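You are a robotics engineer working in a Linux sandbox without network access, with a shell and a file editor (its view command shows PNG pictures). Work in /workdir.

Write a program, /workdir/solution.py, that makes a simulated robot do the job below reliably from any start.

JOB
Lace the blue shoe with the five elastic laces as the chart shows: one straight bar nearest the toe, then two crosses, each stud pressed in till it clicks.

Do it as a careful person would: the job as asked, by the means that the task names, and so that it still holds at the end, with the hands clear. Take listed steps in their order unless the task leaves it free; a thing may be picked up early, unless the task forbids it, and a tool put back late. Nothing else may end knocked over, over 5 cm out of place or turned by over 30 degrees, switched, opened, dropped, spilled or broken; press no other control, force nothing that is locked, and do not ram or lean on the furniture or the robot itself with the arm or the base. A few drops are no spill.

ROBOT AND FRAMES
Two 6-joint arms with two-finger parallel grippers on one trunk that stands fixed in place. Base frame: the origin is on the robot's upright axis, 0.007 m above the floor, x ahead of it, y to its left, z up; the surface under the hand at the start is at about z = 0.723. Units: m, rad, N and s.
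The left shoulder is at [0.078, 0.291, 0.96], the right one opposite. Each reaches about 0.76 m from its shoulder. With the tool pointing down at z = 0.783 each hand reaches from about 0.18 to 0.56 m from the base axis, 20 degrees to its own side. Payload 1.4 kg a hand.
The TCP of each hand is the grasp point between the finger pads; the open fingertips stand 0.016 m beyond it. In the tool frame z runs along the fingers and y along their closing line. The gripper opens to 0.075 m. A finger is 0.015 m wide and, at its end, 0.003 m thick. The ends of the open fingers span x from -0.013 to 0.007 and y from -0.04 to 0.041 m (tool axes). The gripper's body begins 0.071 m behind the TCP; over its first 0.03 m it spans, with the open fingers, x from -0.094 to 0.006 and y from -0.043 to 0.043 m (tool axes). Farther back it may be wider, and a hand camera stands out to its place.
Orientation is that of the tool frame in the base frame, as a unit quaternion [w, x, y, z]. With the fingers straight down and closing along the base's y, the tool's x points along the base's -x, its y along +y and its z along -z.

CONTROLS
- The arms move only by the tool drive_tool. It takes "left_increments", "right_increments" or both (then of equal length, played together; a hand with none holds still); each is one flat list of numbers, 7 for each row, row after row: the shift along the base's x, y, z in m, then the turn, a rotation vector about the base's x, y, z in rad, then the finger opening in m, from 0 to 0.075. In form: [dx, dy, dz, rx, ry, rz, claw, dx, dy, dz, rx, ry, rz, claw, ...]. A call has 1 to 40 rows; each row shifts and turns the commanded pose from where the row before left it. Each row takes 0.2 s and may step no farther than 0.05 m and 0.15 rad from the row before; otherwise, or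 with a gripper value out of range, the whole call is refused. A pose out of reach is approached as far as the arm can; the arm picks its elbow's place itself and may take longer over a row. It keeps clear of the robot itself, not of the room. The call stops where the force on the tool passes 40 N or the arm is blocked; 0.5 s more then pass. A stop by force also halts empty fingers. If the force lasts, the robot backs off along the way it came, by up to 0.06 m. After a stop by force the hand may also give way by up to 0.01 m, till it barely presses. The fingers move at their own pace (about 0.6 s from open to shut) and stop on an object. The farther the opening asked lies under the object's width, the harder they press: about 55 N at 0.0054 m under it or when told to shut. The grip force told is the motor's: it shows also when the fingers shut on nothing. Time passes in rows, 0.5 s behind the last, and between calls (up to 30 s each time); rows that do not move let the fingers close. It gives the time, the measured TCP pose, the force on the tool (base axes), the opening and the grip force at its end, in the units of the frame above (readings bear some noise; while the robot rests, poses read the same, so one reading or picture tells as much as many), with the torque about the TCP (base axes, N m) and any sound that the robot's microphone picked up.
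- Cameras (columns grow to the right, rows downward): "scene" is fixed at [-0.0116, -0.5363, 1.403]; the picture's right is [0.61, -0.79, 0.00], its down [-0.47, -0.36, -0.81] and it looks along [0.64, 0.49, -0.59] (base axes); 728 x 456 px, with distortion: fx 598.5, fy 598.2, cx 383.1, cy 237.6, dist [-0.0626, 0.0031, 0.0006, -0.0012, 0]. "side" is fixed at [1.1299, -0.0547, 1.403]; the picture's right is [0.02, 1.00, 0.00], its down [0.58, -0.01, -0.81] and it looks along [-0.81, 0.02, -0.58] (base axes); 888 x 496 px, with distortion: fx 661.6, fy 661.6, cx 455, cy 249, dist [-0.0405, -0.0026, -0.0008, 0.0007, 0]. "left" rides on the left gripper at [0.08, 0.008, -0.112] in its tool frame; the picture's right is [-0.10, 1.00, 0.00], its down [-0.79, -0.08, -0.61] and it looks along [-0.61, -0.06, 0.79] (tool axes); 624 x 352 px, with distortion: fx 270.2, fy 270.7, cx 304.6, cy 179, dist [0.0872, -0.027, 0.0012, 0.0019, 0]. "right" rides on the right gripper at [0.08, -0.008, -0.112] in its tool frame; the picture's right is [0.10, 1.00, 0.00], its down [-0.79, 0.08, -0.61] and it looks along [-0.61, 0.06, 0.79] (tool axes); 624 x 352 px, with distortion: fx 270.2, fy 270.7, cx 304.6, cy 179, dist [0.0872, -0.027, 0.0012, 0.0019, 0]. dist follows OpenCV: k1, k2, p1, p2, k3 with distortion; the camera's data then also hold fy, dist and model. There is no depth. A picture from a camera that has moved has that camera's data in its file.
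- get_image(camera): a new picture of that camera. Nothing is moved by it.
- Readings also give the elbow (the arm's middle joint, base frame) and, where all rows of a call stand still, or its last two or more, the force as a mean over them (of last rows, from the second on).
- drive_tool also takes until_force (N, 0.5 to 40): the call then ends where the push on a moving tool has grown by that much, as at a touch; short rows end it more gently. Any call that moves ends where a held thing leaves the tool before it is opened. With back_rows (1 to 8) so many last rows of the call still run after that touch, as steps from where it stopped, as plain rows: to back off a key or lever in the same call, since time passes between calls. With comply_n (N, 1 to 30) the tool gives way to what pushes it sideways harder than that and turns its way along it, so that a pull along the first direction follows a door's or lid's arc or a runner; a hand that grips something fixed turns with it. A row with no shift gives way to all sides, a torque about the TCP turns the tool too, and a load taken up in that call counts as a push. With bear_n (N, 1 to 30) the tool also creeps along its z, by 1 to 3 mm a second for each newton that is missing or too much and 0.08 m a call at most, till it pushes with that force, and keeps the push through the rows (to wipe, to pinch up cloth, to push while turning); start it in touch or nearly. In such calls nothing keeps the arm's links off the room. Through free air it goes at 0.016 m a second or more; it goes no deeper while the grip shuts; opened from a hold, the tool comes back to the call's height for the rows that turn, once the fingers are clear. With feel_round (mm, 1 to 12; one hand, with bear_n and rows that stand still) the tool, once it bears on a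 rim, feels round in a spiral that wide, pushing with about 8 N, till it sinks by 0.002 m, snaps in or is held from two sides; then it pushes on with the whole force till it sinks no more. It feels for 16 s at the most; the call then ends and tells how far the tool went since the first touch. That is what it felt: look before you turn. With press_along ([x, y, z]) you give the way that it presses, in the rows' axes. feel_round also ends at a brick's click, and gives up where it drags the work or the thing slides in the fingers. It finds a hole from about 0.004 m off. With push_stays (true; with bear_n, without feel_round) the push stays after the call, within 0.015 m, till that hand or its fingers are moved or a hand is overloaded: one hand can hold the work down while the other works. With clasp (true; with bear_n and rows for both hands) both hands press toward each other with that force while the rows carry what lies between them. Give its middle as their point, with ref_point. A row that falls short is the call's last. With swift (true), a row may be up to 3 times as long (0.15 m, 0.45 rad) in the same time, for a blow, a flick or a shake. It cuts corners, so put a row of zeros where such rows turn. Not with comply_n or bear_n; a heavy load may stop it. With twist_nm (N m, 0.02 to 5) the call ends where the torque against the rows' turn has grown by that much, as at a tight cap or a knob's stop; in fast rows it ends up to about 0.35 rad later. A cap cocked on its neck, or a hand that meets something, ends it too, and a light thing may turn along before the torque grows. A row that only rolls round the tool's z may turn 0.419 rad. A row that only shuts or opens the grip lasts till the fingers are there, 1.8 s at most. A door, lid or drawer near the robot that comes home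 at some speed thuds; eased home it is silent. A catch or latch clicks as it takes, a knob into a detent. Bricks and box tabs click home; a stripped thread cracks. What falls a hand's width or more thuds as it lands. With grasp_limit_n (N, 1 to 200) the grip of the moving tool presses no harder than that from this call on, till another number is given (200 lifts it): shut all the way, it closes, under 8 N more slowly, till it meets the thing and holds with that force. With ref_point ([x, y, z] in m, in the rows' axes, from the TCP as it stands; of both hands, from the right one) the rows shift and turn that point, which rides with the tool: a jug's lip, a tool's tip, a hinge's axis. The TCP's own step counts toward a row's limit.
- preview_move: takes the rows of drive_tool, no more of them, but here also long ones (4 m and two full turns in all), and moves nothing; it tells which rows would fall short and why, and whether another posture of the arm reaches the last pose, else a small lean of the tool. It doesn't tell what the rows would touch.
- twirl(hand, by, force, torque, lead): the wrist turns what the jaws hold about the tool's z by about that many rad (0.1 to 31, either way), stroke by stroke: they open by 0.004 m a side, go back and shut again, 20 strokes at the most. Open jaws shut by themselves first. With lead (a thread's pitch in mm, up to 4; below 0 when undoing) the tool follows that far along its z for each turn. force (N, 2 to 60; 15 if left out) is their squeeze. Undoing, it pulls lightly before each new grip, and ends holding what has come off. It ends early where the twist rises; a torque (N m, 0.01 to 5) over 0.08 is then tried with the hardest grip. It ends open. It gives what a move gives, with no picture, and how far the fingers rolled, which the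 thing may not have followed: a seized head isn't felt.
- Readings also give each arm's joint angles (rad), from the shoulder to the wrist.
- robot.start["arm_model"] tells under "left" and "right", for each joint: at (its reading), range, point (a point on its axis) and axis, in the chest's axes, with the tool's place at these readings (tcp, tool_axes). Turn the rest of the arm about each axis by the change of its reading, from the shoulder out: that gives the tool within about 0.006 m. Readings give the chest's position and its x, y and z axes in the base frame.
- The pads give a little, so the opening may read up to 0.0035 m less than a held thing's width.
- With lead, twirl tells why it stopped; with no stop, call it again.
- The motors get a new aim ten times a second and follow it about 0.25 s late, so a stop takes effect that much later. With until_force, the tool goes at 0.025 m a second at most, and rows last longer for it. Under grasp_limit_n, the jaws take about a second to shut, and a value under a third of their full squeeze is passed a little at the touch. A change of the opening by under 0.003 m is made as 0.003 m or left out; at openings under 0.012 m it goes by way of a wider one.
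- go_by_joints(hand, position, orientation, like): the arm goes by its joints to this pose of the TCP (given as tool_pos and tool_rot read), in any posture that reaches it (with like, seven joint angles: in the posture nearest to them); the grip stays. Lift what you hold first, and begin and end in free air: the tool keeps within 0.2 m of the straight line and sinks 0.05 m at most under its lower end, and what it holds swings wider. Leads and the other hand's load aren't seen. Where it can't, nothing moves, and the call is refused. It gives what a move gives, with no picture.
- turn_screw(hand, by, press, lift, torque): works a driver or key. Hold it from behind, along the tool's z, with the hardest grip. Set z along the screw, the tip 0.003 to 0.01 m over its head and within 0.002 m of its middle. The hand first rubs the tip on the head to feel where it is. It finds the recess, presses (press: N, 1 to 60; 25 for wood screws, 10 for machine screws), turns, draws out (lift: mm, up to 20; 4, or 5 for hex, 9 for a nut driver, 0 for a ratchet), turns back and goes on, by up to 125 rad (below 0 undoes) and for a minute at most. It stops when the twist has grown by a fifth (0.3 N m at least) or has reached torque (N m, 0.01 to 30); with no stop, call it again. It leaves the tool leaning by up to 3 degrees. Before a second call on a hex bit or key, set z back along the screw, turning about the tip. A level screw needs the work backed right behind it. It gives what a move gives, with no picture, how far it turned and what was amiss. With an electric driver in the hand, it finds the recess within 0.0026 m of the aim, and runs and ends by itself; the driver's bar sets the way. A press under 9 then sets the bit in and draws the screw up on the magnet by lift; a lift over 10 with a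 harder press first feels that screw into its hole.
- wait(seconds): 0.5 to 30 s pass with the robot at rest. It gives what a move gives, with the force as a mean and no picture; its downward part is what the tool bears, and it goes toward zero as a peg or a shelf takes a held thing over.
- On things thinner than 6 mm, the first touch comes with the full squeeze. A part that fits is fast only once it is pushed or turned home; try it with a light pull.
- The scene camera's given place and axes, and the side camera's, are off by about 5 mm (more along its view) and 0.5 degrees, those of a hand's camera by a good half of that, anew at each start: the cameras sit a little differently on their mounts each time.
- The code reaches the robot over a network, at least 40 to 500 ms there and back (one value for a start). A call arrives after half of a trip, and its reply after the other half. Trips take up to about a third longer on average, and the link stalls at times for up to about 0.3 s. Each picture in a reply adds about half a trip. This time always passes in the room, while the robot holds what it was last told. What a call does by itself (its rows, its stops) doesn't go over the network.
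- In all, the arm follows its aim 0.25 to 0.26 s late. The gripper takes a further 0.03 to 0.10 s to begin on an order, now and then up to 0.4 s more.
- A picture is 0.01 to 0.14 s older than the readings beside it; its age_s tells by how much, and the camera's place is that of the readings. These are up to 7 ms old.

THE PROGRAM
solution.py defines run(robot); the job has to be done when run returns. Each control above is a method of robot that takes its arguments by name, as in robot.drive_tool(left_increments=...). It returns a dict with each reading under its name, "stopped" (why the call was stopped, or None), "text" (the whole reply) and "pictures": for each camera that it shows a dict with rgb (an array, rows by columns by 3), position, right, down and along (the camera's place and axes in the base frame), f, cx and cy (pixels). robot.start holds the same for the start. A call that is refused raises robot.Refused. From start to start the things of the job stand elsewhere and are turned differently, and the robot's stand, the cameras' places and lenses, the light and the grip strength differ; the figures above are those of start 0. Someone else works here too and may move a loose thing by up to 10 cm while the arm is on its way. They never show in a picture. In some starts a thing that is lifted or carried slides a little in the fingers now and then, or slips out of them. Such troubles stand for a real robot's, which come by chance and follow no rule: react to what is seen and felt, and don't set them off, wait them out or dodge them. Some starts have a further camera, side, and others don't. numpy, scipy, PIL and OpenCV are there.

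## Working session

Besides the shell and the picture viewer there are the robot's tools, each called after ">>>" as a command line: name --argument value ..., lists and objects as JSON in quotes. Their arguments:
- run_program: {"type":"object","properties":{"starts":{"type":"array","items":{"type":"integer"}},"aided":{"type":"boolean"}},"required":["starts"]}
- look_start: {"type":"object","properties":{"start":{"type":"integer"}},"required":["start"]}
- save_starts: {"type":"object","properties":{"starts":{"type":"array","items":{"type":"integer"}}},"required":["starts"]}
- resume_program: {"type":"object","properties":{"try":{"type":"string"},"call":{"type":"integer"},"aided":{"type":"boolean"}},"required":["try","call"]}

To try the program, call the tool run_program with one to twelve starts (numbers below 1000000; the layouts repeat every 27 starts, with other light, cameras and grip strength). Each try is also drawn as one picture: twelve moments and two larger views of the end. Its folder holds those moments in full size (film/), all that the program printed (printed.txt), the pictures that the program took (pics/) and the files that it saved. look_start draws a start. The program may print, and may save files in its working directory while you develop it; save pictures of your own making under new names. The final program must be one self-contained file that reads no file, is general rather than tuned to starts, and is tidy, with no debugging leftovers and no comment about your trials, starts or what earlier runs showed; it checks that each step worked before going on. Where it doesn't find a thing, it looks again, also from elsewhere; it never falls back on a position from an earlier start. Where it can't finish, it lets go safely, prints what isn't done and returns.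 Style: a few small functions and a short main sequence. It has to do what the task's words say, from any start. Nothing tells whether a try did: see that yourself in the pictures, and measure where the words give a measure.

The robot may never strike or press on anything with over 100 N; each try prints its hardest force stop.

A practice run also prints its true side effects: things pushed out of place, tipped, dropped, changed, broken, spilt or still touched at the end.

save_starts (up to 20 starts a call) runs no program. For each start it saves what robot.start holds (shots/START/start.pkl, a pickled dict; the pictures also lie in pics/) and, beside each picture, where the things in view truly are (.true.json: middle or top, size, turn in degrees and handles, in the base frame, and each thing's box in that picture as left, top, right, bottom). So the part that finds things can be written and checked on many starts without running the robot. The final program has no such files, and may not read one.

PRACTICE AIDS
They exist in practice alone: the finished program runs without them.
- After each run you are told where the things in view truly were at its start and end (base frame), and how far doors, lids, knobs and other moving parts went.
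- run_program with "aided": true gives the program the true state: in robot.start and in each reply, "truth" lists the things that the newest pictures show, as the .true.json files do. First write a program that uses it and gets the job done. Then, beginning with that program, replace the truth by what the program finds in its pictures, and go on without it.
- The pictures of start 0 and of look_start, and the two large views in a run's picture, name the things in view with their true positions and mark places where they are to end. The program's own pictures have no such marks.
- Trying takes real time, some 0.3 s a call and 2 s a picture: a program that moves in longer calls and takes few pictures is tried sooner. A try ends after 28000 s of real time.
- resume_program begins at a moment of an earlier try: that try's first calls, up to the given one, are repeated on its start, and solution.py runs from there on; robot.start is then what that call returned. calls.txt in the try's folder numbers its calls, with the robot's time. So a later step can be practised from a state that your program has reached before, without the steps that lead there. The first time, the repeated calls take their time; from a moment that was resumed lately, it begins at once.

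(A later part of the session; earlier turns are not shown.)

```bash
cd /workdir && cat src/a_base.py src/b_arm.py
```

```text
"""Lace the blue shoe with five elastic laces: a bar at the toe, then two crosses.

One hand lifts a lace out of the holder, the right hand takes the stud that dangles
and presses it into its eyelet, then picks the other stud off the shoe and presses
that in too. Every step is aimed and checked with the hand cameras.
"""
import copy
from contextlib import suppress

import cv2
import numpy as np
from scipy.ndimage import map_coordinates
from scipy.optimize import least_squares
from scipy.spatial import cKDTree
from scipy.spatial.transform import Rotation

MM = 1e-3
DEG = np.pi / 180
AHEAD, LEFT, UP = np.eye(3)


class Trouble(Exception):
    """A step did not work out."""


# ---------------------------------------------------------------- geometry

def norm(v):
    return np.linalg.norm(v, axis=-1)


def dot(a, b):
    return (a * b).sum(-1)


def unit(v):
    v = np.asarray(v, float)
    return v / np.maximum(norm(v), 1e-12)[..., None]


def turn(rotvec):
    rotvec = np.asarray(rotvec, float)
    return Rotation.from_rotvec(rotvec.reshape(-1, 3)).as_matrix().reshape(rotvec.shape + (3,))


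def rotvec(R):
    return Rotation.from_matrix(R.reshape(-1, 3, 3)).as_rotvec().reshape(R.shape[:-1])


def axes(z, x):
    """Rotation with this z axis and its x axis as near to x as can be."""
    z, x = np.broadcast_arrays(unit(z), np.asarray(x, float))
    x = unit(x - z * dot(x, z)[..., None])
    return np.stack([x, np.cross(z, x), z], -1)


def grid(*ranges):
    return np.stack(np.meshgrid(*ranges, indexing="ij"), -1).reshape(-1, len(ranges))


def circle(radius, count):
    angle = np.arange(count) * 2 * np.pi / count
    return radius * np.stack([np.cos(angle), np.sin(angle), 0 * angle], -1)


def sphere(count):
    z, angle = np.linspace(-1, 1, count + 2)[1:-1], 2.39996 * np.arange(count)
    return np.c_[np.sqrt(1 - z * z) * np.cos(angle), np.sqrt(1 - z * z) * np.sin(angle), z]


class Pose:
    """A rigid transform, or an array of them."""

    def __init__(self, p=(0, 0, 0), R=np.eye(3)):
        p = np.asarray(p, float)
        shape = np.broadcast_shapes(p.shape[:-1], R.shape[:-2])
        self.p = np.array(np.broadcast_to(p, shape + (3,)))
        self.R = np.array(np.broadcast_to(R, shape + (3, 3)))
        self.x, self.y, self.z = np.moveaxis(self.R, -1, 0)

    def __matmul__(self, other):
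        return Pose(self.p + (self.R @ other.p[..., None])[..., 0], self.R @ other.R)

    def __call__(self, points):
        return points @ np.swapaxes(self.R, -1, -2) + (self.p[..., None, :] if np.ndim(points) > 1 else self.p)

    def __getitem__(self, index):
        return Pose(self.p[index], self.R[index])

    def __add__(self, shift):
        return Pose(self.p + shift, self.R)

    def inverse(self):
        back = np.swapaxes(self.R, -1, -2)
        return Pose(-(back @ self.p[..., None])[..., 0], back)

    def nudged(self, change):
        return Pose(self.p + change[..., :3], turn(change[..., 3:]) @ self.R)


def meeting(points, ways):
    """The place nearest to lines through these points along these unit ways."""
    across = np.eye(3) - ways[:, :, None] * ways[:, None]
    return np.linalg.solve(across.sum(0), (across @ points[..., None]).sum(0))[:, 0]


def slid(thing, change):
    """A level thing shifted and turned by (x, y, z, yaw)."""
    return Pose(thing.p + change[..., :3], turn(UP * change[..., 3:]) @ thing.R)


def fit(residuals, spread, guess=None, rounds=25):
    """Robust least squares for parameters expected within `spread` of zero."""
    spread = np.asarray(spread, float)
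    start = np.zeros(len(spread)) if guess is None else guess / spread
    found = least_squares(lambda x: np.r_[np.ravel(residuals(x * spread)), x], start,
                          loss="soft_l1", max_nfev=rounds, ftol=1e-5)
    return found.x * spread


def anneal(score, tries, spread, rounds=15, keep=60):
    """The parameters with the best score, and that score, bred from `tries` by ever smaller random steps."""
    dice = np.random.default_rng(0)
    for size in np.geomspace(1, 0.03, rounds):
        scores = np.concatenate([score(part) for part in np.array_split(tries, len(tries) // 4000 + 1)])
        best = tries[np.argsort(-scores)[:keep]]
        tries = np.vstack([best, *(best + size * dice.normal(0, spread, (12, *best.shape)))])
    return best[0], scores.max()


# ---------------------------------------------------------------- arms

SHOULDER_OUT, UPPER_ARM, FOREARM, FOREARM_BEND, WRIST = 0.02, 0.264, 0.25224, 0.2402, 0.074
TCP_FROM_WRIST = np.array([0.044, 0, 0.1663])
JOINTS = [0, 1, 3, 4, 5, 6]
STIFFNESS = np.array([80, 80, 80, 12, 12, 11])
FRICTION_LAG = np.array([[7, 22, 14, 12, 19, 14], [-7, -29, -18, -14, -16, -14]]) * 1e-3
GEAR_PLAY = np.array([3.1, 1.5, 0.6, 1, 1.8, 1.2]) * 1e-3


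def sag(q):
    """How far the arm's weight bends each joint beyond its reading."""
    _, lift, elbow, wrist, swing, _ = np.moveaxis(q, -1, 0)
    pitch = lift + elbow + wrist
    fore = 5.2 * np.sin(lift + elbow - FOREARM_BEND) + 1.7 * np.sin(pitch)
    return 1e-3 * np.stack([0 * lift, 9 * np.sin(lift) + fore, fore, 10 * np.sin(pitch),
                            -6.5 * np.cos(pitch) * np.cos(swing), 0 * lift], -1)


class Arm:
    """Kinematics and motion of one arm. Joint friction is met by commanding each joint a little ahead."""

    def __init__(self, robot, side):
        self.robot, self.side = robot, side
        self.sign = 1 if side == "right" else -1
        self.base = np.array([0.06, -0.3 * self.sign, 0.96])
        self.low, self.high = np.array(robot.start["arm_model"][side]["range"])[JOINTS].T
        self.set_errors(np.zeros(14))
        self.lag = FRICTION_LAG.copy()
        self.mount = self.held = None
        self.claw, self.clicked = 0.075, False
        self.command = np.array(robot.start[side + "_joint angles"])[JOINTS]
        self.read(robot.start)

    def forward(self, q):
        q = np.moveaxis(q, -1, 0)[..., None]
        out = AHEAD * np.cos(q[0]) + LEFT * np.sin(self.sign * q[0])

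        def link(angle):
            return out * np.sin(angle) + UP * np.cos(angle)

        pitch = q[1] + q[2] + q[3]
        wrist = (self.base + SHOULDER_OUT * out + UPPER_ARM * link(q[1])
                 + FOREARM * link(q[1] + q[2] - FOREARM_BEND) + WRIST * link(pitch))
        z = link(pitch) * np.sin(q[4]) + self.sign * np.cross(UP, out) * np.cos(q[4])
        x = link(pitch + np.pi / 2)
        R = axes(z, x * np.cos(q[5]) + self.sign * np.cross(z, x) * np.sin(q[5]))
        return Pose(wrist + R @ TCP_FROM_WRIST, R)

    def solve(self, pose):
        """Joint readings for a true pose, and the angle to spare before a limit (below 0: out of reach)."""
        pose = self.stand.inverse() @ pose @ self.hand.inverse()
        wrist = pose.p - pose.R @ TCP_FROM_WRIST - self.base
        out = unit(wrist * [1, 1, 0])
        pitch = np.arctan2(dot(pose.z, out), pose.z[..., 2]) % (2 * np.pi)
        x = out * np.cos(pitch)[..., None] - UP * np.sin(pitch)[..., None]
        roll = self.sign * np.arctan2(dot(np.cross(x, pose.x), pose.z), dot(x, pose.x))
        swing = np.arccos(np.clip(self.sign * dot(pose.z, np.cross(UP, out)), -1, 1))
        far = dot(wrist, out) - SHOULDER_OUT - WRIST * np.sin(pitch)
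        high = wrist[..., 2] - WRIST * np.cos(pitch)
        stretch = (far ** 2 + high ** 2 - UPPER_ARM ** 2 - FOREARM ** 2) / (2 * UPPER_ARM * FOREARM)
        bend = np.arccos(np.clip(stretch, -1, 0.955))
        lift = np.arctan2(far, high) - np.arctan2(FOREARM * np.sin(bend), UPPER_ARM + FOREARM * np.cos(bend))
        elbow = bend + FOREARM_BEND
        q = np.stack([self.sign * np.arctan2(out[..., 1], out[..., 0]), lift, elbow,
                      pitch - lift - elbow, swing, roll], -1)
        q -= self.offset + sag(q - self.offset)
        spare = np.minimum(q - self.low, self.high - q).min(-1)
        return q, np.minimum.reduce([spare, 3 * (0.957 - stretch), np.sin(swing) - 0.35])

    def jacobian(self, q):
        here, moved = self.forward(q), self.forward(q + 1e-5 * np.eye(6))
        return np.c_[moved.p - here.p, rotvec(moved.R @ here.R.T)].T / 1e-5

    def true_pose(self, q):
        return self.stand @ self.forward(q + self.offset + sag(q)) @ self.hand

    def set_errors(self, errors):
        """Take on the joints' offsets (6), the hand's own (6) and the lean of the arm's base (2)."""
        self.offset = errors[:6]
        self.hand = Pose(MM * np.array([-0.8, 0, -0.7])).nudged(errors[6:12])
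        self.stand = Pose(R=turn([errors[12], errors[13] - 0.017, 0]))
        middle = np.array([0, 0.5, 1.7, 1.1, np.pi / 2, 0])
        self.stand += self.forward(middle).p - self.true_pose(middle).p

    @property
    def pose(self):
        return self.true_pose(self.q)

    @property
    def holding(self):
        return self.held is not None and 7.5 * MM < self.width < 12 * MM

    def read(self, reply):
        q = np.array(reply[self.side + "_joint angles"])[JOINTS]
        J = self.jacobian(q)[:3]
        rest = reply[self.side + "_tool_pos"] - self.forward(q).p
        q += J.T @ np.linalg.solve(J @ J.T + 0.03 * np.eye(3), rest)
        self.q = q - np.clip(3 * (self.command - q), -GEAR_PLAY, GEAR_PLAY)
        self.width = reply[self.side + "_grip_width"]
        self.listen(reply)
        note_reply(self, reply)

    def listen(self, reply):
        self.clicked |= "snap" in reply["text"] or "click" in reply["text"]
        return reply

    def increments(self, path):
        poses = self.forward(np.array(path))
        return np.c_[np.diff(poses.p, axis=0), rotvec(poses.R[1:] @ poses.inverse().R[:-1])]

    def drive(self, commands, claws=()):
        """Send joint commands, one a row, as the tool increments that they amount to."""
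        path = [self.command]
        for q in np.clip(commands, self.low + 0.02, self.high - 0.02):
            eighths = self.increments(np.linspace(path[-1], q, 9))
            parts = int(8 * (norm(eighths.reshape(8, 2, 3)) / (0.045, 0.135)).max()) + 1
            path += list(np.linspace(path[-1], q, parts + 1)[1:])
        rows = np.c_[self.increments(path), np.full(len(path) - 1, self.claw)]
        rows[:len(claws), 6] = claws
        for first in range(0, len(rows), 40):
            reply = self.robot.drive_tool(**{self.side + "_increments": rows[first:first + 40].ravel().tolist()})
            self.command = path[min(first + 40, len(rows))]
            self.read(reply)
            note_move(self)
            if reply["stopped"] or "out of reach" in reply["text"]:
                self.command = self.q
                self.anchor()
                raise Trouble(f"the {self.side} arm was stopped")

    def anchor(self):
        """Make the commanded pose known again, as the robot may have changed it."""
        q, here = self.q, self.forward(self.q)
        with suppress(self.robot.Refused):
            reply = self.robot.go_by_joints(
                hand=self.side, position=here.p.tolist(), like=np.insert(q, 2, 0).tolist(),
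                orientation=np.roll(Rotation.from_matrix(here.R).as_quat(), 1).tolist())
            self.command = q
            self.read(reply)

    def resting(self):
        """The command that holds the joints where they are, well short of making them slip."""
        return self.q + np.clip(self.command - self.q, *(0.5 * self.lag[::-1]))

    def follow(self, path, free=True):
        """Move through joint readings; in free air, learn how far each joint trails its command."""
        last, way, commands = self.q, np.zeros(6), [self.resting()]
        for q in path:
            moving = abs(q - last) > 0.001
            way, last = np.where(moving, np.sign(q - last), way), np.where(moving, q, last)
            commands.append(np.where(moving, q + np.where(way > 0, *self.lag), commands[-1]))
        before, (*commands, end) = self.q, commands
        easing = [end + (commands[-1] - end) * left for left in (0.4, 0.18, 0.07, 0, 0)]
        self.drive(commands[1:] + easing)
        trail = self.command - self.q
        for k, sense in enumerate((1, -1)):
            trust = np.where(sense * (self.q - before) > 0.002, 0.4, 0.8 * (sense * (trail - self.lag[k]) > 0))
            ratio = np.clip(trail / FRICTION_LAG[k], 0.2, 2.0)
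            self.lag[k] += free * trust * (way == sense) * (ratio * FRICTION_LAG[k] - self.lag[k])

    def move(self, goal, step, free=True):
        """Go to a pose with the fingertips in a straight line, easing in."""
        here = self.pose
        shift, spin = goal(FINGERTIP) - here(FINGERTIP), rotvec(goal.R @ here.R.T)
        count = int(1.25 * max(norm(shift) / step, norm(spin) / min(20 * step, 0.125))) + 1
        t = np.interp(np.arange(1, count + 1) / count, [0, 0.6, 0.8, 1], [0, 0.74, 0.93, 1])[:, None]
        path, spare = self.solve(pointing(here(FINGERTIP) + shift * t, turn(spin * t) @ here.R))
        if spare[-1] < 0:
            raise Trouble(f"the {self.side} hand cannot reach there")
        self.follow(path, free)

    def settle(self, goal, within):
        """Creep to a pose till the readings agree with it."""
        lag = self.lag.copy()
        for allowed in np.geomspace(within, 3 * MM, 8):
            self.move(goal, 0.008)
            note("settle", (goal.inverse() @ self.pose).p / MM, (self.q - self.solve(goal)[0]) * 1e3)
            if norm(self.pose.p - goal.p) < allowed:
                return
        self.lag = lag
        raise Trouble(f"something is in the way of the {self.side} hand")

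    def grip(self):
        """Bring the fingers up to a stud little by little, then shut them."""
        claws, self.claw = np.linspace(self.claw, 2 * HEAD_RADIUS, 3), 0
        self.drive([self.resting()] * 6, claws)

    def release(self, opening):
        """Open the fingers, which may make the robot shift the commanded pose."""
        self.claw, self.held = opening, None
        self.read(self.robot.drive_tool(**{self.side + "_increments": [0] * 6 + [opening]}))
        note_move(self)
        self.anchor()

    def look(self):
        view = View(self.listen(self.robot.get_image(camera=self.side))["pictures"][self.side])
        if self.mount is None:
            self.mount = self.forward(self.q).inverse() @ view.pose
        view.pose, view.q, view.tool, view.width = self.pose @ self.mount, self.q, self.pose, self.width
        note_view(self, view)
        return view


# ---------------------------------------------------------------- pictures

class View:
    """A picture with its camera's pose and lens."""

    def __init__(self, picture):
        self.rgb = np.asarray(picture["rgb"], np.float32)
        self.pose = Pose(picture["position"], axes(picture["along"], picture["right"]))
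        self.focal = np.array([picture["f"], picture.get("fy", picture["f"])])
        self.centre = np.array([picture["cx"], picture["cy"]])
        self.dist = np.array(picture.get("dist", np.zeros(5)), float)

    def at(self, pose):
        view = copy.copy(self)
        view.pose = pose
        return view

    def project(self, points):
        local = (points - self.pose.p) @ self.pose.R
        x, y = np.moveaxis(local[..., :2] / np.maximum(local[..., 2:], 1e-3), -1, 0)
        k1, k2, p1, p2, k3 = self.dist
        r = np.minimum(x * x + y * y, 3)
        gain = 1 + r * (k1 + r * (k2 + r * k3))
        return self.centre + self.focal * np.stack([x * gain + 2 * p1 * x * y + p2 * (r + 2 * x * x),
                                                    y * gain + 2 * p2 * x * y + p1 * (r + 2 * y * y)], -1)

    def rays(self, pixels):
        flat = ((np.asarray(pixels, float) - self.centre) / self.focal).reshape(-1, 1, 2)
        flat = cv2.undistortPoints(flat, np.eye(3), self.dist)[:, 0]
        return unit(np.c_[flat, np.ones(len(flat))] @ self.pose.R.T)

    def pixel_size(self, points):
        return (points - self.pose.p) @ self.pose.z / self.focal[0]


def realign(view, thing, marks, found, spread):
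    """A level thing slid so that its marks come to the pixels where they were found."""
    pixels = np.reshape(list(found.values()), (-1, 2))
    return slid(thing, fit(lambda x: view.project(slid(thing, x)(marks[list(found)])) - pixels, spread))


def sample(image, pixels, order=1):
    return map_coordinates(image, [pixels[..., 1], pixels[..., 0]], order=order)


def blur(image, sigma):
    return cv2.GaussianBlur(np.asarray(image, np.float32), (0, 0), sigma)


def edges(image, pixels, normals, span):
    """Where the image rises most steeply along each normal, and how steeply (0 where there is no edge)."""
    steps = np.arange(-span, span + 0.01, 0.05)
    slope = np.gradient(sample(image, pixels[:, None] + steps[:, None] * normals[:, None], 3), 0.05, axis=1)
    best = slope.argmax(1)
    return pixels + steps[best, None] * normals, slope.max(1) * (abs(steps[best]) < span - 0.12)


# ---------------------------------------------------------------- the hand

# Straight edges of a finger's outline: x, distance from its pad, z (tool frame).
FINGER_EDGES = MM * np.array([[(-36, 1.24, -20), (-8.39, -0.26, 11)], [(-2.5, 0.14, 16), (6.5, 0.11, 16)],
                              [(6.5, 0.11, 16), (6.5, 2.2, 16)], [(6.89, 3.05, 14), (6.87, 6.29, -4)],
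                              [(7.15, 8.4, -14), (7.1, 14.33, -28)]])
FINGER_SAMPLES = (24, 8, 3, 16, 12)
FINGERTIP = np.array([1, 0, 15]) * MM
SIGHT = unit([-0.53, 0, 0.85])


def pointing(place, R):
    """The tool pose that has the fingertips at this place."""
    return Pose(place - R @ FINGERTIP, R)


def finger_outline(view, width, side):
    """Pixels on the outline of one finger, with their outward normals; the view is in the tool frame."""
    def pixels(slide):
        points = np.vstack([a + (b - a) * (np.arange(1, n + 1)[:, None] / (n + 1) + slide)
                            for (a, b), n in zip(FINGER_EDGES, FINGER_SAMPLES)])
        return view.project((points + LEFT * width / 2) * [1, side, 1])

    along = pixels(0.01) - pixels(0)
    return pixels(0), unit(along[:, ::-1] * [side, -side])


def calibrate_camera(arm, view):
    """Find where the hand's camera truly sits, from the outline of the open fingers against the green table."""
    image = blur(view.rgb @ [0, 1, -0.85], 0.9)

    def outlines(change):
        return [finger_outline(view.at(arm.mount.nudged(change)), arm.width, side) for side in (-1, 1)]

    def pixels(change):
        return np.vstack([p for p, _ in outlines(change)])

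    shifts, rough = grid(range(-18, 19), range(-18, 19))[:, None], []
    for p, n in outlines(np.zeros(6)):
        contrast = sample(image, p + shifts + 1.5 * n) - sample(image, p + shifts - 1.5 * n)
        rough.append(p + shifts[np.minimum(contrast, 20).mean(1).argmax()])
    spread = [5 * MM] * 3 + [0.003] * 3
    change = fit(lambda c: (pixels(c) - np.vstack(rough)) / 3, spread)
    for span in (3, 1.5):
        normals = np.vstack([n for _, n in outlines(change)])
        seen, slope = edges(image, pixels(change), normals, span)
        change = fit(lambda c: dot(pixels(c) - seen, normals)[slope > 1] / 0.3, spread, change)
    agree = np.mean((abs(dot(pixels(change) - seen, normals)) < 0.7) & (slope > 1))
    note("camera", arm.side, change * 1e3, agree)
    if agree > 0.8:
        arm.mount = arm.mount.nudged(change)
    return agree > 0.8


def finger_back(z):
    return np.interp(z, [-0.07, -0.055, -0.02, 0.016], [-0.095, -0.085, -0.036, -0.004])


def finger_thickness(z):
    return np.interp(z, [-0.07, -0.012, 0.016], [0.03, 0.0077, 0.0027])


def hand_points(opening):
    """Points on the fingers, the gripper's body, its camera and the wrist (tool frame)."""
    points = []
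    for z in np.array([16, 12, 7, 1, -7, -17, -30, -45, -58]) * MM:
        for x in np.linspace(finger_back(z), 0.007, 5):
            points += [(x, side * (opening / 2 + t), z) for side in (-1, 1) for t in (0, finger_thickness(z))]
    return np.vstack([points, grid([-0.094, -0.044, 0.006], [-0.048, 0, 0.048], [-0.071, -0.1]),
                      grid([0.07, 0.11], [-0.024, 0.024], [-0.098, -0.138]),
                      grid([-0.1, -0.005], [-0.04, 0.04], [-0.15, -0.2])])


def finger_distance(points, opening):
    """Distance of points (tool frame) from the nearer finger."""
    x, y, z = np.moveaxis(points, -1, 0)
    inward = abs(y) - opening / 2
    return np.maximum.reduce([x - 0.007, 0.75 * (finger_back(z) - x), z - 0.016, -0.07 - z,
                              -inward, inward - finger_thickness(z)])
```

```bash
cd /workdir && cat src/c_shoe.py src/g_survey.py dev/hooks.py dev/mk.sh
```

```text
# ---------------------------------------------------------------- the studs and the shoe

# Stud frame: origin in the middle of the head, z along the peg, x along the cord.
HEAD_RADIUS, HEAD_HALF, BEVEL = 6 * MM, 5.3 * MM, 0.8 * MM
PEG_RADIUS, PEG_TIP = 1.9 * MM, np.array([0, 0, 11]) * MM
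CORD_RADIUS, CORD_LEVEL, LACE_LENGTH = 1.7 * MM, 2.5 * MM, 62 * MM
HEAD_POINTS = np.vstack([circle(HEAD_RADIUS, 12) + UP * z for z in (-HEAD_HALF, 0, HEAD_HALF)])
STUD_POINTS = np.r_[HEAD_POINTS, [PEG_TIP]]

# Shoe frame: origin at the root of the tongue, x toward the heel, z up. Eyelets 0 to 4 run
# from the toe to the heel on the side of -y, and 5 to 9 face them.
EYELET_PLACES = MM * np.array([(8.77, 21.75, 12.45), (24.21, 21.60, 20.68), (39.48, 21.23, 29.20),
                               (54.80, 20.31, 37.47), (71.70, 21.65, 39.99)])
EYELET_NORMALS = np.array([(-0.43, 0.12, 0.89), (-0.48, 0.20, 0.85), (-0.48, 0.30, 0.83),
                           (-0.37, 0.50, 0.79), (-0.26, 0.70, 0.66)])
EYELET_PLACES, EYELET_NORMALS = (np.r_[half * [1, -1, 1], half] for half in (EYELET_PLACES, EYELET_NORMALS))

# The chart: a bar 0-5, a cross 2-6 and 1-7, a cross 4-8 and 3-9.
LACING = np.array([0, 5, 2, 6, 1, 7, 4, 8, 3, 9])
PARTNERS = [5, 7, 6, 9, 8, 0, 2, 1, 4, 3]
EYELETS = Pose(EYELET_PLACES, axes(-EYELET_NORMALS, EYELET_PLACES[PARTNERS] - EYELET_PLACES))
SEATED_STUDS = EYELETS @ Pose(-UP * HEAD_HALF)
RING_RADIUS = 4.4 * MM
INSTEP = np.array([42, 0, 27]) * MM
THROAT = 22 * MM
SOLE_BELOW_SHOE, TABLE_BELOW_SHOE = 58 * MM, 79 * MM

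# The upper: at each x, its distance from a line 25 mm under the origin, every 10 degrees from the top down.
UPPER_X = MM * np.array([-78, -62, -40, -20, 0, 10, 25, 40, 55, 70, 85, 100, 130, 175, 200])
UPPER_RADIUS = MM * np.array([
    [1, 1, 1, 1, 2, 2, 3, 4, 5, 8],
    [20, 20, 20, 21, 22, 24, 25, 27, 29, 30],
    [28, 29, 30, 31, 32, 35, 37, 38, 39, 40],
    [32, 33, 34, 35, 37, 40, 42, 44, 44, 44],
    [36, 36, 38, 39, 41, 44, 46, 47, 47, 46],
    [40, 41, 42, 44, 45, 46, 47, 47, 47, 46],
    [49, 49, 50, 51, 51, 50, 48, 47, 47, 46],
    [57, 58, 58, 57, 55, 51, 48, 46, 45, 44],
    [67, 67, 65, 60, 56, 51, 48, 45, 42, 41],
    [75, 74, 68, 61, 55, 51, 47, 44, 42, 40],
    [85, 85, 73, 62, 54, 49, 46, 43, 40, 39],
    [83, 85, 79, 64, 53, 47, 44, 41, 38, 37],
    [79, 81, 80, 70, 53, 47, 42, 38, 36, 34],
    [95, 95, 85, 66, 53, 47, 41, 37, 34, 32],
    [1, 1, 1, 1, 2, 2, 3, 4, 5, 8]])
UPPER_STEEPNESS = np.sqrt(1 + np.gradient(UPPER_RADIUS, UPPER_X, axis=0).clip(-1, 1) ** 2
                          + np.gradient(np.log(UPPER_RADIUS), 10 * DEG, axis=1).clip(-2, 0.5) ** 2)


def shoe_distance(points, throat):
    """Distance of points (shoe frame) from the shoe, with a throat this wide, and from the board that holds it."""
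    x, y, z = np.moveaxis(points, -1, 0)
    where = [np.interp(x, UPPER_X, range(len(UPPER_X))), np.arctan2(abs(y), z + 0.025) / (10 * DEG)]
    radius, steepness = (map_coordinates(table, where, order=1, mode="nearest")
                         for table in (UPPER_RADIUS, UPPER_STEEPNESS))
    beyond = x - x.clip(UPPER_X[0], UPPER_X[-1])
    upper = (np.sqrt(y ** 2 + (z + 0.025) ** 2 + beyond ** 2) - radius) / steepness
    board = np.maximum.reduce([z + 0.038, abs(y) - 0.085, abs(x - 0.06) - 0.18])
    over_tongue = np.maximum(0.88 * (z - 0.53 * x), z - 0.039)
    flare = np.interp(x, [0.066, 0.09], [1, 2])
    in_throat = np.minimum.reduce([flare * throat / 2 - abs(y), over_tongue, x - 0.004, 0.15 - x])
    return np.minimum(np.maximum(upper, in_throat), board)


def facing(view, shoe, eyelets, least):
    placed = shoe @ EYELETS
    return [e for e in eyelets if unit(placed.p[e] - view.pose.p) @ placed.z[e] > least]


def ring_candidates(view, shoe, eyelets, span):
    """Bright rings within `span` pixels of where each eyelet is expected: (number, column, row)."""
    pad = span + 40
    image = np.pad(blur(np.log(view.rgb[..., :2].min(-1) + 15), 0.5), pad, mode="edge")
    found = []
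    for e in facing(view, shoe, eyelets, 0.35):
        eyelet = shoe @ EYELETS[e]
        middle = view.project(eyelet.p)
        if (middle < 0).any() or (middle > view.rgb.shape[1::-1]).any():
            continue
        ring, cloth = (np.array([image[v - span:v + span + 1, u - span:u + span + 1]
                                 for u, v in view.project(eyelet(circle(r, 12))).round().astype(int) + pad])
                       for r in (3.5 * MM, 5.8 * MM))
        score = blur(np.sort(np.minimum(ring - cloth, 0.7), axis=0)[:10].mean(0), 0.8)
        peaks = np.argwhere((score == cv2.dilate(score, np.ones((7, 7)))) & (score > 0.22))
        found += [(e, *(middle + peak[::-1] - span)) for peak in peaks]
    return found


def ring_centre(view, eyelet, pixel):
    """The centre of a ring to a fraction of a pixel, or None where its rim is not clear."""
    rim = view.project(eyelet(circle(RING_RADIUS, 24))) - view.project(eyelet.p)
    normals = unit((np.roll(rim, -1, 0) - np.roll(rim, 1, 0))[:, ::-1] * [1, -1])
    normals *= np.sign(dot(normals, rim))[:, None]
    left, top = np.maximum(pixel.astype(int) - 20, 0)
    patch = view.rgb[top:top + 41, left:left + 41]
    if min(patch.shape[:2]) < 10:
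        return None
    pixel = pixel - (left, top)
    for span in (2, 1.3):
        seen, slope = edges(-patch[..., 0], pixel + rim, normals, span)
        outside = pixel + rim + 2 * normals
        clear = (slope > 6) & (sample(patch[..., 2], outside) > 1.2 * sample(patch[..., 0], outside))
        if clear.sum() < 16:
            return None
        A, b = np.c_[normals, np.ones(24)][clear], dot(seen - pixel - rim, normals)[clear]
        change = np.linalg.lstsq(A, b, rcond=None)[0]
        pixel = pixel + change[:2]
    return pixel + (left, top) if np.std(A @ change - b) < 0.45 else None


def agreeing(marks, expected, span):
    """Of marks (number, column, row), those that are off their expected pixels in the same way: {number: pixel}."""
    if not marks:
        return {}
    number, pixel = np.array(marks)[:, 0].astype(int), np.array(marks)[:, 1:]
    shift = pixel - expected[number]
    apart = norm(shift[:, None] - shift) / (2.5 + span / 6)
    best = (np.exp(-apart ** 2).sum(1) - 0.5 * norm(shift) / span).argmax()
    return {int(number[k]): pixel[k] for k in np.argsort(-apart[best]) if apart[best, k] < 1.3}


def find_eyelets(view, shoe, eyelets, span):
    """The eyelets that show near their expected places: {number: pixel}."""
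    rough = agreeing(ring_candidates(view, shoe, eyelets, span), view.project(shoe(EYELETS.p)), span)
    found = {e: ring_centre(view, shoe @ EYELETS[e], pixel) for e, pixel in rough.items()}
    return {e: pixel for e, pixel in found.items() if pixel is not None}


# ---------------------------------------------------------------- measuring the work

ARM_ERRORS = [0.002, 0.012, 0.009, 0.045, 0.025, 0.04] + [0.5 * MM] * 3 + [0.004] * 3 + [0.003, 0.005]


def calibrate_arm(arm, thing, marks, sightings):
    """Fit the arm's errors and a level thing's pose to sightings of its marks: (view, {mark: pixel})."""
    def misses(x):
        arm.set_errors(x[4:])
        cameras = arm.true_pose(np.array([view.q for view, _ in sightings])) @ arm.mount
        points = slid(thing, x[:4])(marks)
        return np.vstack([view.at(cameras[k]).project(points[list(found)]) - list(found.values())
                          for k, (view, found) in enumerate(sightings)])

    x = fit(lambda x: misses(x) / 2.5, [0.05, 0.05, 0.03, 0.3] + ARM_ERRORS)
    note("calibrated", arm.side, x * 1e3, len(misses(x)), np.median(norm(misses(x))))
    return slid(thing, x[:4]), np.median(norm(misses(x)))


def park(job, arm):
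    out = turn(UP * (0.15 if arm is job.right else 0.35)) @ AHEAD
    travel(job, arm, Pose(arm.base + 0.29 * out - 0.02 * UP, axes(0.45 * out - UP, -out)))
    arm.anchor()


def find_work(job):
    """Find the shoe and the holder roughly, and set both hand cameras right."""
    views = [View(picture) for picture in job.robot.start["pictures"].values()]
    job.shoe, _ = find_thing(views, shoe_looks(), TABLE_ABOUT + TABLE_BELOW_SHOE)
    job.holder, _ = find_thing(views, holder_looks(job.stock), TABLE_ABOUT + TABLE_BELOW_HOLDER)
    for arm in (job.left, job.right):
        park(job, arm)
    for arm in (job.left, job.right):
        for aside in (0.05, 0, 0.1, -0.05):
            bare = np.array([0.38, -arm.sign * aside, TABLE_ABOUT])
            if calibrate_camera(arm, peek(job, arm, bare, 0.6 * unit(bare - arm.base) - UP, 0.09)):
                break
        else:
            raise Trouble(f"the {arm.side} camera does not show its fingers clearly")
        park(job, arm)


def survey_shoe(job):
    """Look at the eyelets from all sides, which gives both the shoe's pose and the right arm's errors."""
    arm, sightings, miss = job.right, [], np.inf
    ways = [(0.7, 0, 0), (0.5, -0.5, 0), (1.2, -0.6, 0.5), (2.2, 0, 0), (1.2, 0.6, -0.5), (0.7, 0.6, 0.2),
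            (0.4, 0.6, 1.2), (0.1, 0, 0.6), (1.8, 0.8, 0.6), (1.8, -0.8, -0.6), (0.3, 0.5, -1), (0.4, -0.6, -1.2)]
    for ahead, aside, roll in ways * 2:
        view = peek(job, arm, job.shoe(INSTEP), job.shoe.R @ [ahead, aside, -1], 0.05 if sightings else 0.085, roll)
        found = find_eyelets(view, job.shoe, range(10), 22 if sightings else 60)
        note("survey", sorted(found))
        if len(found) >= 4 and (sightings or {0, 4} <= {e % 5 for e in found}):
            sightings.append((view, found))
            job.shoe, miss = calibrate_arm(arm, job.shoe, EYELETS.p, sightings)
        if len(sightings) >= len(ways) and miss < 1:
            return
    raise Trouble("the eyelets cannot be made out")


def holder_view(job, arm, steep=1, aside=0, roll=0, gap=0.11):
    """A picture of the holder, aimed at its far edge so that the fingers hide none of it."""
    out = unit((job.holder.p - arm.base) * [1, 1, 0])
    return peek(job, arm, job.holder.p + 0.05 * out, out + aside * np.cross(UP, out) - steep * UP, gap, roll)


def survey_holder(job):
    """Look at the laces from several sides, which gives both the holder's pose and the left arm's errors."""
    arm, sightings = job.left, []
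    for steep, aside, roll in [(0.8, 0, 0), (0.8, -0.5, 0.5), (0.45, 0, 0), (0.8, 0.5, -0.5), (1.3, 0, 0)]:
        view = holder_view(job, arm, steep, aside, roll, 0.11 if sightings else 0.15)
        if not sightings:
            job.holder, _ = find_thing([view], holder_looks(job.stock), job.holder.p[2])
        found = find_heads(view, job.holder, list(range(10)), 22)
        note("survey", sorted(found))
        if len(found) >= 5:
            sightings.append((view, found))
            job.holder, _ = calibrate_arm(arm, job.holder, HOLDER_STUDS.p, sightings)
    park(job, arm)


def find_again(job, view, thing, looks):
    """Where a thing that has been moved stands now, from this view and that of the scene camera."""
    scene = View(job.robot.get_image(camera="scene")["pictures"]["scene"])
    return find_thing([view, scene], looks, thing.p[2], 0.1 * MM)[0]


def check_holder(job):
    """See where the holder stands now; gives the laces in it that show."""
    for steep in (0.6, 0.9, 0.45, 0.7):
        view = holder_view(job, job.left if job.holder.p[1] > -0.17 else job.right, steep)
        found = find_heads(view, job.holder, job.stock + [k + 5 for k in job.stock], 22)
        holder = realign(view, job.holder, HOLDER_STUDS.p, found, [0.02, 0.02, 0.2 * MM, 0.2])
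        note("holder", holder.p * 1e3, sorted(found), job.stock)
        if len(found) > 1.3 * len(job.stock):
            job.holder = holder
            return [k for k in job.stock if k in found]
        job.holder = find_again(job, view, job.holder, holder_looks(job.stock))
    raise Trouble("the laces in the holder cannot be made out")


def align_shoe(job, view, shoe, span):
    """The shoe slid to where a picture shows its empty eyelets and seated studs, and those of each that show."""
    rings, heads = find_eyelets(view, shoe, range(10), span), {}
    for e in set(job.seated) - set(rings):
        with suppress(Trouble):
            heads[10 + e] = view.project(refind(view, shoe @ SEATED_STUDS[e], 0.4).p)
    marks = np.r_[EYELETS.p, SEATED_STUDS.p]
    return realign(view, shoe, marks, rings | heads, [0.01, 0.01, 0.1 * MM, 0.03]), rings, heads


def check_shoe(job):
    """See where the shoe stands now, and make sure that no eyelet that has clicked is empty."""
    job.right.claw = 0.075
    for ahead, span in [(0.6, 14), (0.9, 25), (0.5, 25), (0.7, 25)]:
        view = peek(job, job.right, job.shoe(INSTEP), job.shoe.R @ [ahead, 0, -1], 0.045)
        shoe, rings, heads = align_shoe(job, view, align_shoe(job, view, job.shoe, span)[0], 8)
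        if len(rings) + len(heads) >= 6:
            break
        if span > 14:
            job.shoe = find_again(job, view, job.shoe, shoe_looks())
    else:
        raise Trouble("the shoe cannot be made out")
    note("shoe", sorted(rings), sorted(heads), job.shoe.R.T @ (shoe(INSTEP) - job.shoe(INSTEP)) * 1e3, rotvec(shoe.R @ job.shoe.R.T)[2] / DEG, norm(view.project(shoe(np.r_[EYELETS.p, SEATED_STUDS.p][list(rings | heads)])) - list((rings | heads).values())))
    job.shoe = shoe
    if set(rings) & set(job.seated):
        job.seated, job.astray = [e for e in job.seated if e not in rings], job.shoe(INSTEP)
        raise Trouble("a stud has come out again")


def resting_places(job, near, reach):
    """Places within reach of a point where a loose stud's head may lie."""
    places = near + grid(*[np.linspace(-reach, reach, 90)] * 3)
    places = places[norm(places - near) < reach]
    places = places[abs(job.ground(places) - 0.009) < 0.011]
    return places[job.clearance(places) > np.minimum(job.ground(places) - MM, 3 * MM)]


def open_views(job, arm, place):
    """Three pictures of a place, from different sides on which it shows apart from the seated studs."""
    ways, views = sphere(300), []
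    apart = job.from_studs(place + np.arange(-0.04, 0.02, 0.003)[:, None, None] * ways).min(0)
    merit = (np.minimum(apart / (7 * MM), 1) + 2 * np.minimum(job.ground(place - 0.03 * ways) / 0.02, 1)
             + ways @ unit(place - arm.base - 0.3 * UP))
    for _ in range(3):
        way = ways[merit.argmax()]
        views.append(peek(job, arm, place, way, 0.025))
        merit[ways @ way > 0.8] = -np.inf
    return views


def find_loose(job, arm, targets, places):
    """The pose of a stud that lies at one of these places, from views of all its sides, aimed at each target in turn."""
    arm.claw = 0.075
    for target, tilt in zip(targets, (1, 0.7, 1.3)):
        views = [peek(job, arm, target, job.shoe.R @ [ahead, aside, -tilt], 0.035)
                 for ahead, aside in [(0.4, 0), (0.6, 1.3), (2, 0), (0.6, -1.3)]]
        for place in spots(views, places, job.studs()(HEAD_POINTS)):
            clear = [view for view in views if job.in_sight(view, place)]
            stud, score = find_stud(clear if len(clear) > 1 else views, place)
            if 0.5 < score < 0.87 and job.from_studs(stud.p) > 4.5 * MM:
                note("doubtful", score, len(clear))
                note_stud(stud)
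                clear += open_views(job, arm, stud.p)
                stud, score = find_stud(clear, stud.p)
            note("loose", job.shoe.inverse()(stud.p) * 1e3, stud.z @ job.shoe.R, stud.x @ job.shoe.R, score)
            if score > 0.7 and job.from_studs(stud.p) > 4.5 * MM:
                note_loose(clear, stud)
                return stud
    raise Trouble("the loose stud cannot be made out")


def find_dropped(job):
    """Look in ever wider circles for a lace that has slipped from a hand: the nearer arm and a stud's place."""
    for aside in [0, *circle(0.1, 5), *circle(0.2, 9)]:
        level = job.holder.p[2] + 0.03
        near = np.clip(job.astray + aside, [0.28, -0.55, level], [job.holder.p[0] - 0.03, 0.55, level])
        arm = job.left if near[1] > -0.08 else job.right
        park(job, job.other(arm))
        arm.claw = 0.015
        view = peek(job, arm, near, unit(near - arm.base) - 0.5 * UP, 0.12)
        found = spots([view], resting_places(job, near, 0.14), job.studs()(HEAD_POINTS), 0.45)
        if found:
            return arm, found[0]
    raise Trouble("the dropped lace is nowhere to be seen")




# ================================================================ development hooks
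import pickle, sys, time, contextlib, traceback
np.set_printoptions(precision=2, suppress=True, linewidth=220)
LOG = []; MOV = []; STATE = {}; OUT = [sys.stdout]; CALLS = [0]; TRUTH = [None]
def note(*a):
    print(*[round(float(x), 3) if isinstance(x, (float, np.floating)) else x for x in a], file=OUT[0], flush=True)
def note_move(arm):
    r = arm.reply
    extra = [l for l in r['text'].split('\n') if not l.startswith(('left_', 'right_', 'chest', 'time')) and 'joints allow' not in l]
    if r.get('truth'): TRUTH[0] = r['truth']
    note(f"  [{CALLS[0]}] {arm.side[0]} t={r['time']} lag", ((arm.command - arm.q) * 1e3).round().astype(int), 'F', r[arm.side + '_force'], 'w', arm.width, r[arm.side + '_gripper_force'], r['stopped'] or '', extra or '')
    MOV.append(dict(call=CALLS[0], side=arm.side, q=arm.q, command=arm.command, t=r['time'], lag=arm.lag.copy(), f=r[arm.side + '_force'], tq=r[arm.side + '_ft_torque']))
def note_view(arm, view):
    LOG[-1].update(tag=sys._getframe(2).f_code.co_name + '<' + sys._getframe(3).f_code.co_name, q=arm.q, tool=(arm.pose.p, arm.pose.R), mount=(arm.mount.p, arm.mount.R), width=arm.width)
    view.index = len(LOG) - 1
def note_draw(view, stud):
    if hasattr(view, 'index') and LOG: LOG[view.index].setdefault('draw', []).append((view.pose.p, view.pose.R, stud.p, stud.R))
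def note_state(job):
    STATE[CALLS[0]] = dump_state(job); note('==== STATE', CALLS[0], 'seated', job.seated)
    if job.regrips > globals().get('MAX_REGRIPS', 7): raise RuntimeError('enough regrips')
def enc(v):
    if isinstance(v, Pose): return ('Pose', v.p, v.R)
    if isinstance(v, Arm): return ('Arm', {k: enc(x) for k, x in vars(v).items() if k in ('offset', 'stand', 'hand', 'lag', 'mount', 'claw', 'command', 'held', 'q', 'glimpses')})
    return copy.deepcopy(v)
def dump_state(job): return {k: enc(v) for k, v in vars(job).items() if k != 'robot'}
def load_state(job, st):
    for k, v in st.items():
        if isinstance(v, tuple) and len(v) and isinstance(v[0], str) and v[0] == 'Arm': load_state(getattr(job, k), v[1])
        else: setattr(job, k, Pose(v[1], v[2]) if isinstance(v, tuple) and len(v) and isinstance(v[0], str) and v[0] == 'Pose' else v)
def note_truth(near, radius=0.03):
    for t in TRUTH[0] or []:
        if 'stud' in t['name'] and norm(np.subtract(t['centre'], near)) < radius: note('   TRUE', t['centre'], 'yaw', t['yaw'], 'tilt', t['tilt'])
class Spy:
    def __init__(s, robot): s._r = robot; s.start = robot.start; s.Refused = robot.Refused; TRUTH[0] = robot.start.get('truth')
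    def __getattr__(s, name):
        def call(**kw):
            try: r = getattr(s._r, name)(**kw)
            except s.Refused as e: note('REFUSED', name, e, str(kw)[:900]); raise
            CALLS[0] += 1
            if r.get('truth'): TRUTH[0] = r['truth']
            if name == 'get_image':
                p = dict(r['pictures'][kw['camera']]); p['rgb'] = cv2.imencode('.png', p['rgb'], [cv2.IMWRITE_PNG_COMPRESSION, 1])[1]
                LOG.append(dict(call=CALLS[0], cam=kw['camera'], pic=p, truth=r.get('truth'), tag=''))
            return r
        return call
_run = run
def run(robot):
    OUT[0] = open('out.txt', 'w')
    try: _run(Spy(robot))
    except Exception: note(traceback.format_exc()); print(traceback.format_exc()[-150:])
    finally: pickle.dump(dict(log=LOG, mov=MOV, state=STATE), open('log.pkl', 'wb'))
def note_resume(job):
    if 'SAVED' in globals():
        load_state(job, SAVED)
        for k in ('find_work', 'survey_holder', 'survey_shoe'): globals()[k] = lambda job: None
        if 'right_tool_pos' in job.robot.start: job.left.read(job.robot.start); job.right.read(job.robot.start)
def true_stud(near):
    S = [t for t in TRUTH[0] or [] if 'stud' in t['name'] and norm(np.subtract(t['centre'], near)) < 0.02]
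    return min(S, key=lambda t: norm(np.subtract(t['centre'], near))) if S else None
def note_stud(stud, frame=None):
    t = true_stud(stud.p)
    if t: note('   ERR true-believed', (t['centre'] - stud(3 * MM * UP)) @ (frame or stud).R * 1e3, 'tilt', t['tilt'], 'vs', round(np.arccos(-stud.z[2]) / DEG))
def note_held(arm, held): note_stud(arm.pose @ held, arm.pose)
TROUBLES = [0]
def note_trouble(job):
    TROUBLES[0] += 1
    note('!!!! TROUBLE', sys.exc_info()[1], '<'.join(f.name for f in traceback.extract_tb(sys.exc_info()[2])[::-1]))
    if TROUBLES[0] > globals().get('MAX_TROUBLES', 9): raise RuntimeError('enough')

def note_loose(views, stud):
    for view in views: note_draw(view, stud)
    note_stud(stud)
def true_shoe():
    for t in TRUTH[0] or []:
        if 'tongue' in t['name']: STATE['shoe'] = (t['pivot'], t['axis'])
    if 'shoe' not in STATE: return None
    p, a = STATE['shoe']; y = -unit(a); x = unit(np.cross(y, UP))
    return Pose(p, np.stack([x, y, np.cross(x, y)], -1))
def note_peg(job):
    shoe, t = true_shoe(), true_stud(job.right.pose(FINGERTIP + 3 * MM * UP))
    if shoe is None or not t: return
    hole = shoe @ EYELETS[job.to_do[0]]
    mine = (job.shoe @ EYELETS[job.to_do[0]]).inverse() @ job.right.pose @ job.right.held if job.right.held is not None else Pose()
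    note('   PEG true', hole.inverse()(np.array(t['centre'])) * 1e3 + [0, 0, 8], 'mine', mine(3 * MM * UP) * 1e3 + [0, 0, 8], 'tilt', t['tilt'], 'of', round(np.arccos(-hole.z[2]) / DEG), 'yaw', t['yaw'], 'of', round(np.arctan2(-hole.x[1], -hole.x[0]) / DEG), 'shoe', (shoe.p * 1e3).round(), 'w', job.right.width)
def note_reply(arm, reply): arm.reply = reply
#!/bin/bash
cd /workdir; cat src/*.py "$@" dev/hooks.py > solution.py; python -c "import ast;ast.parse(open('solution.py').read())"
```

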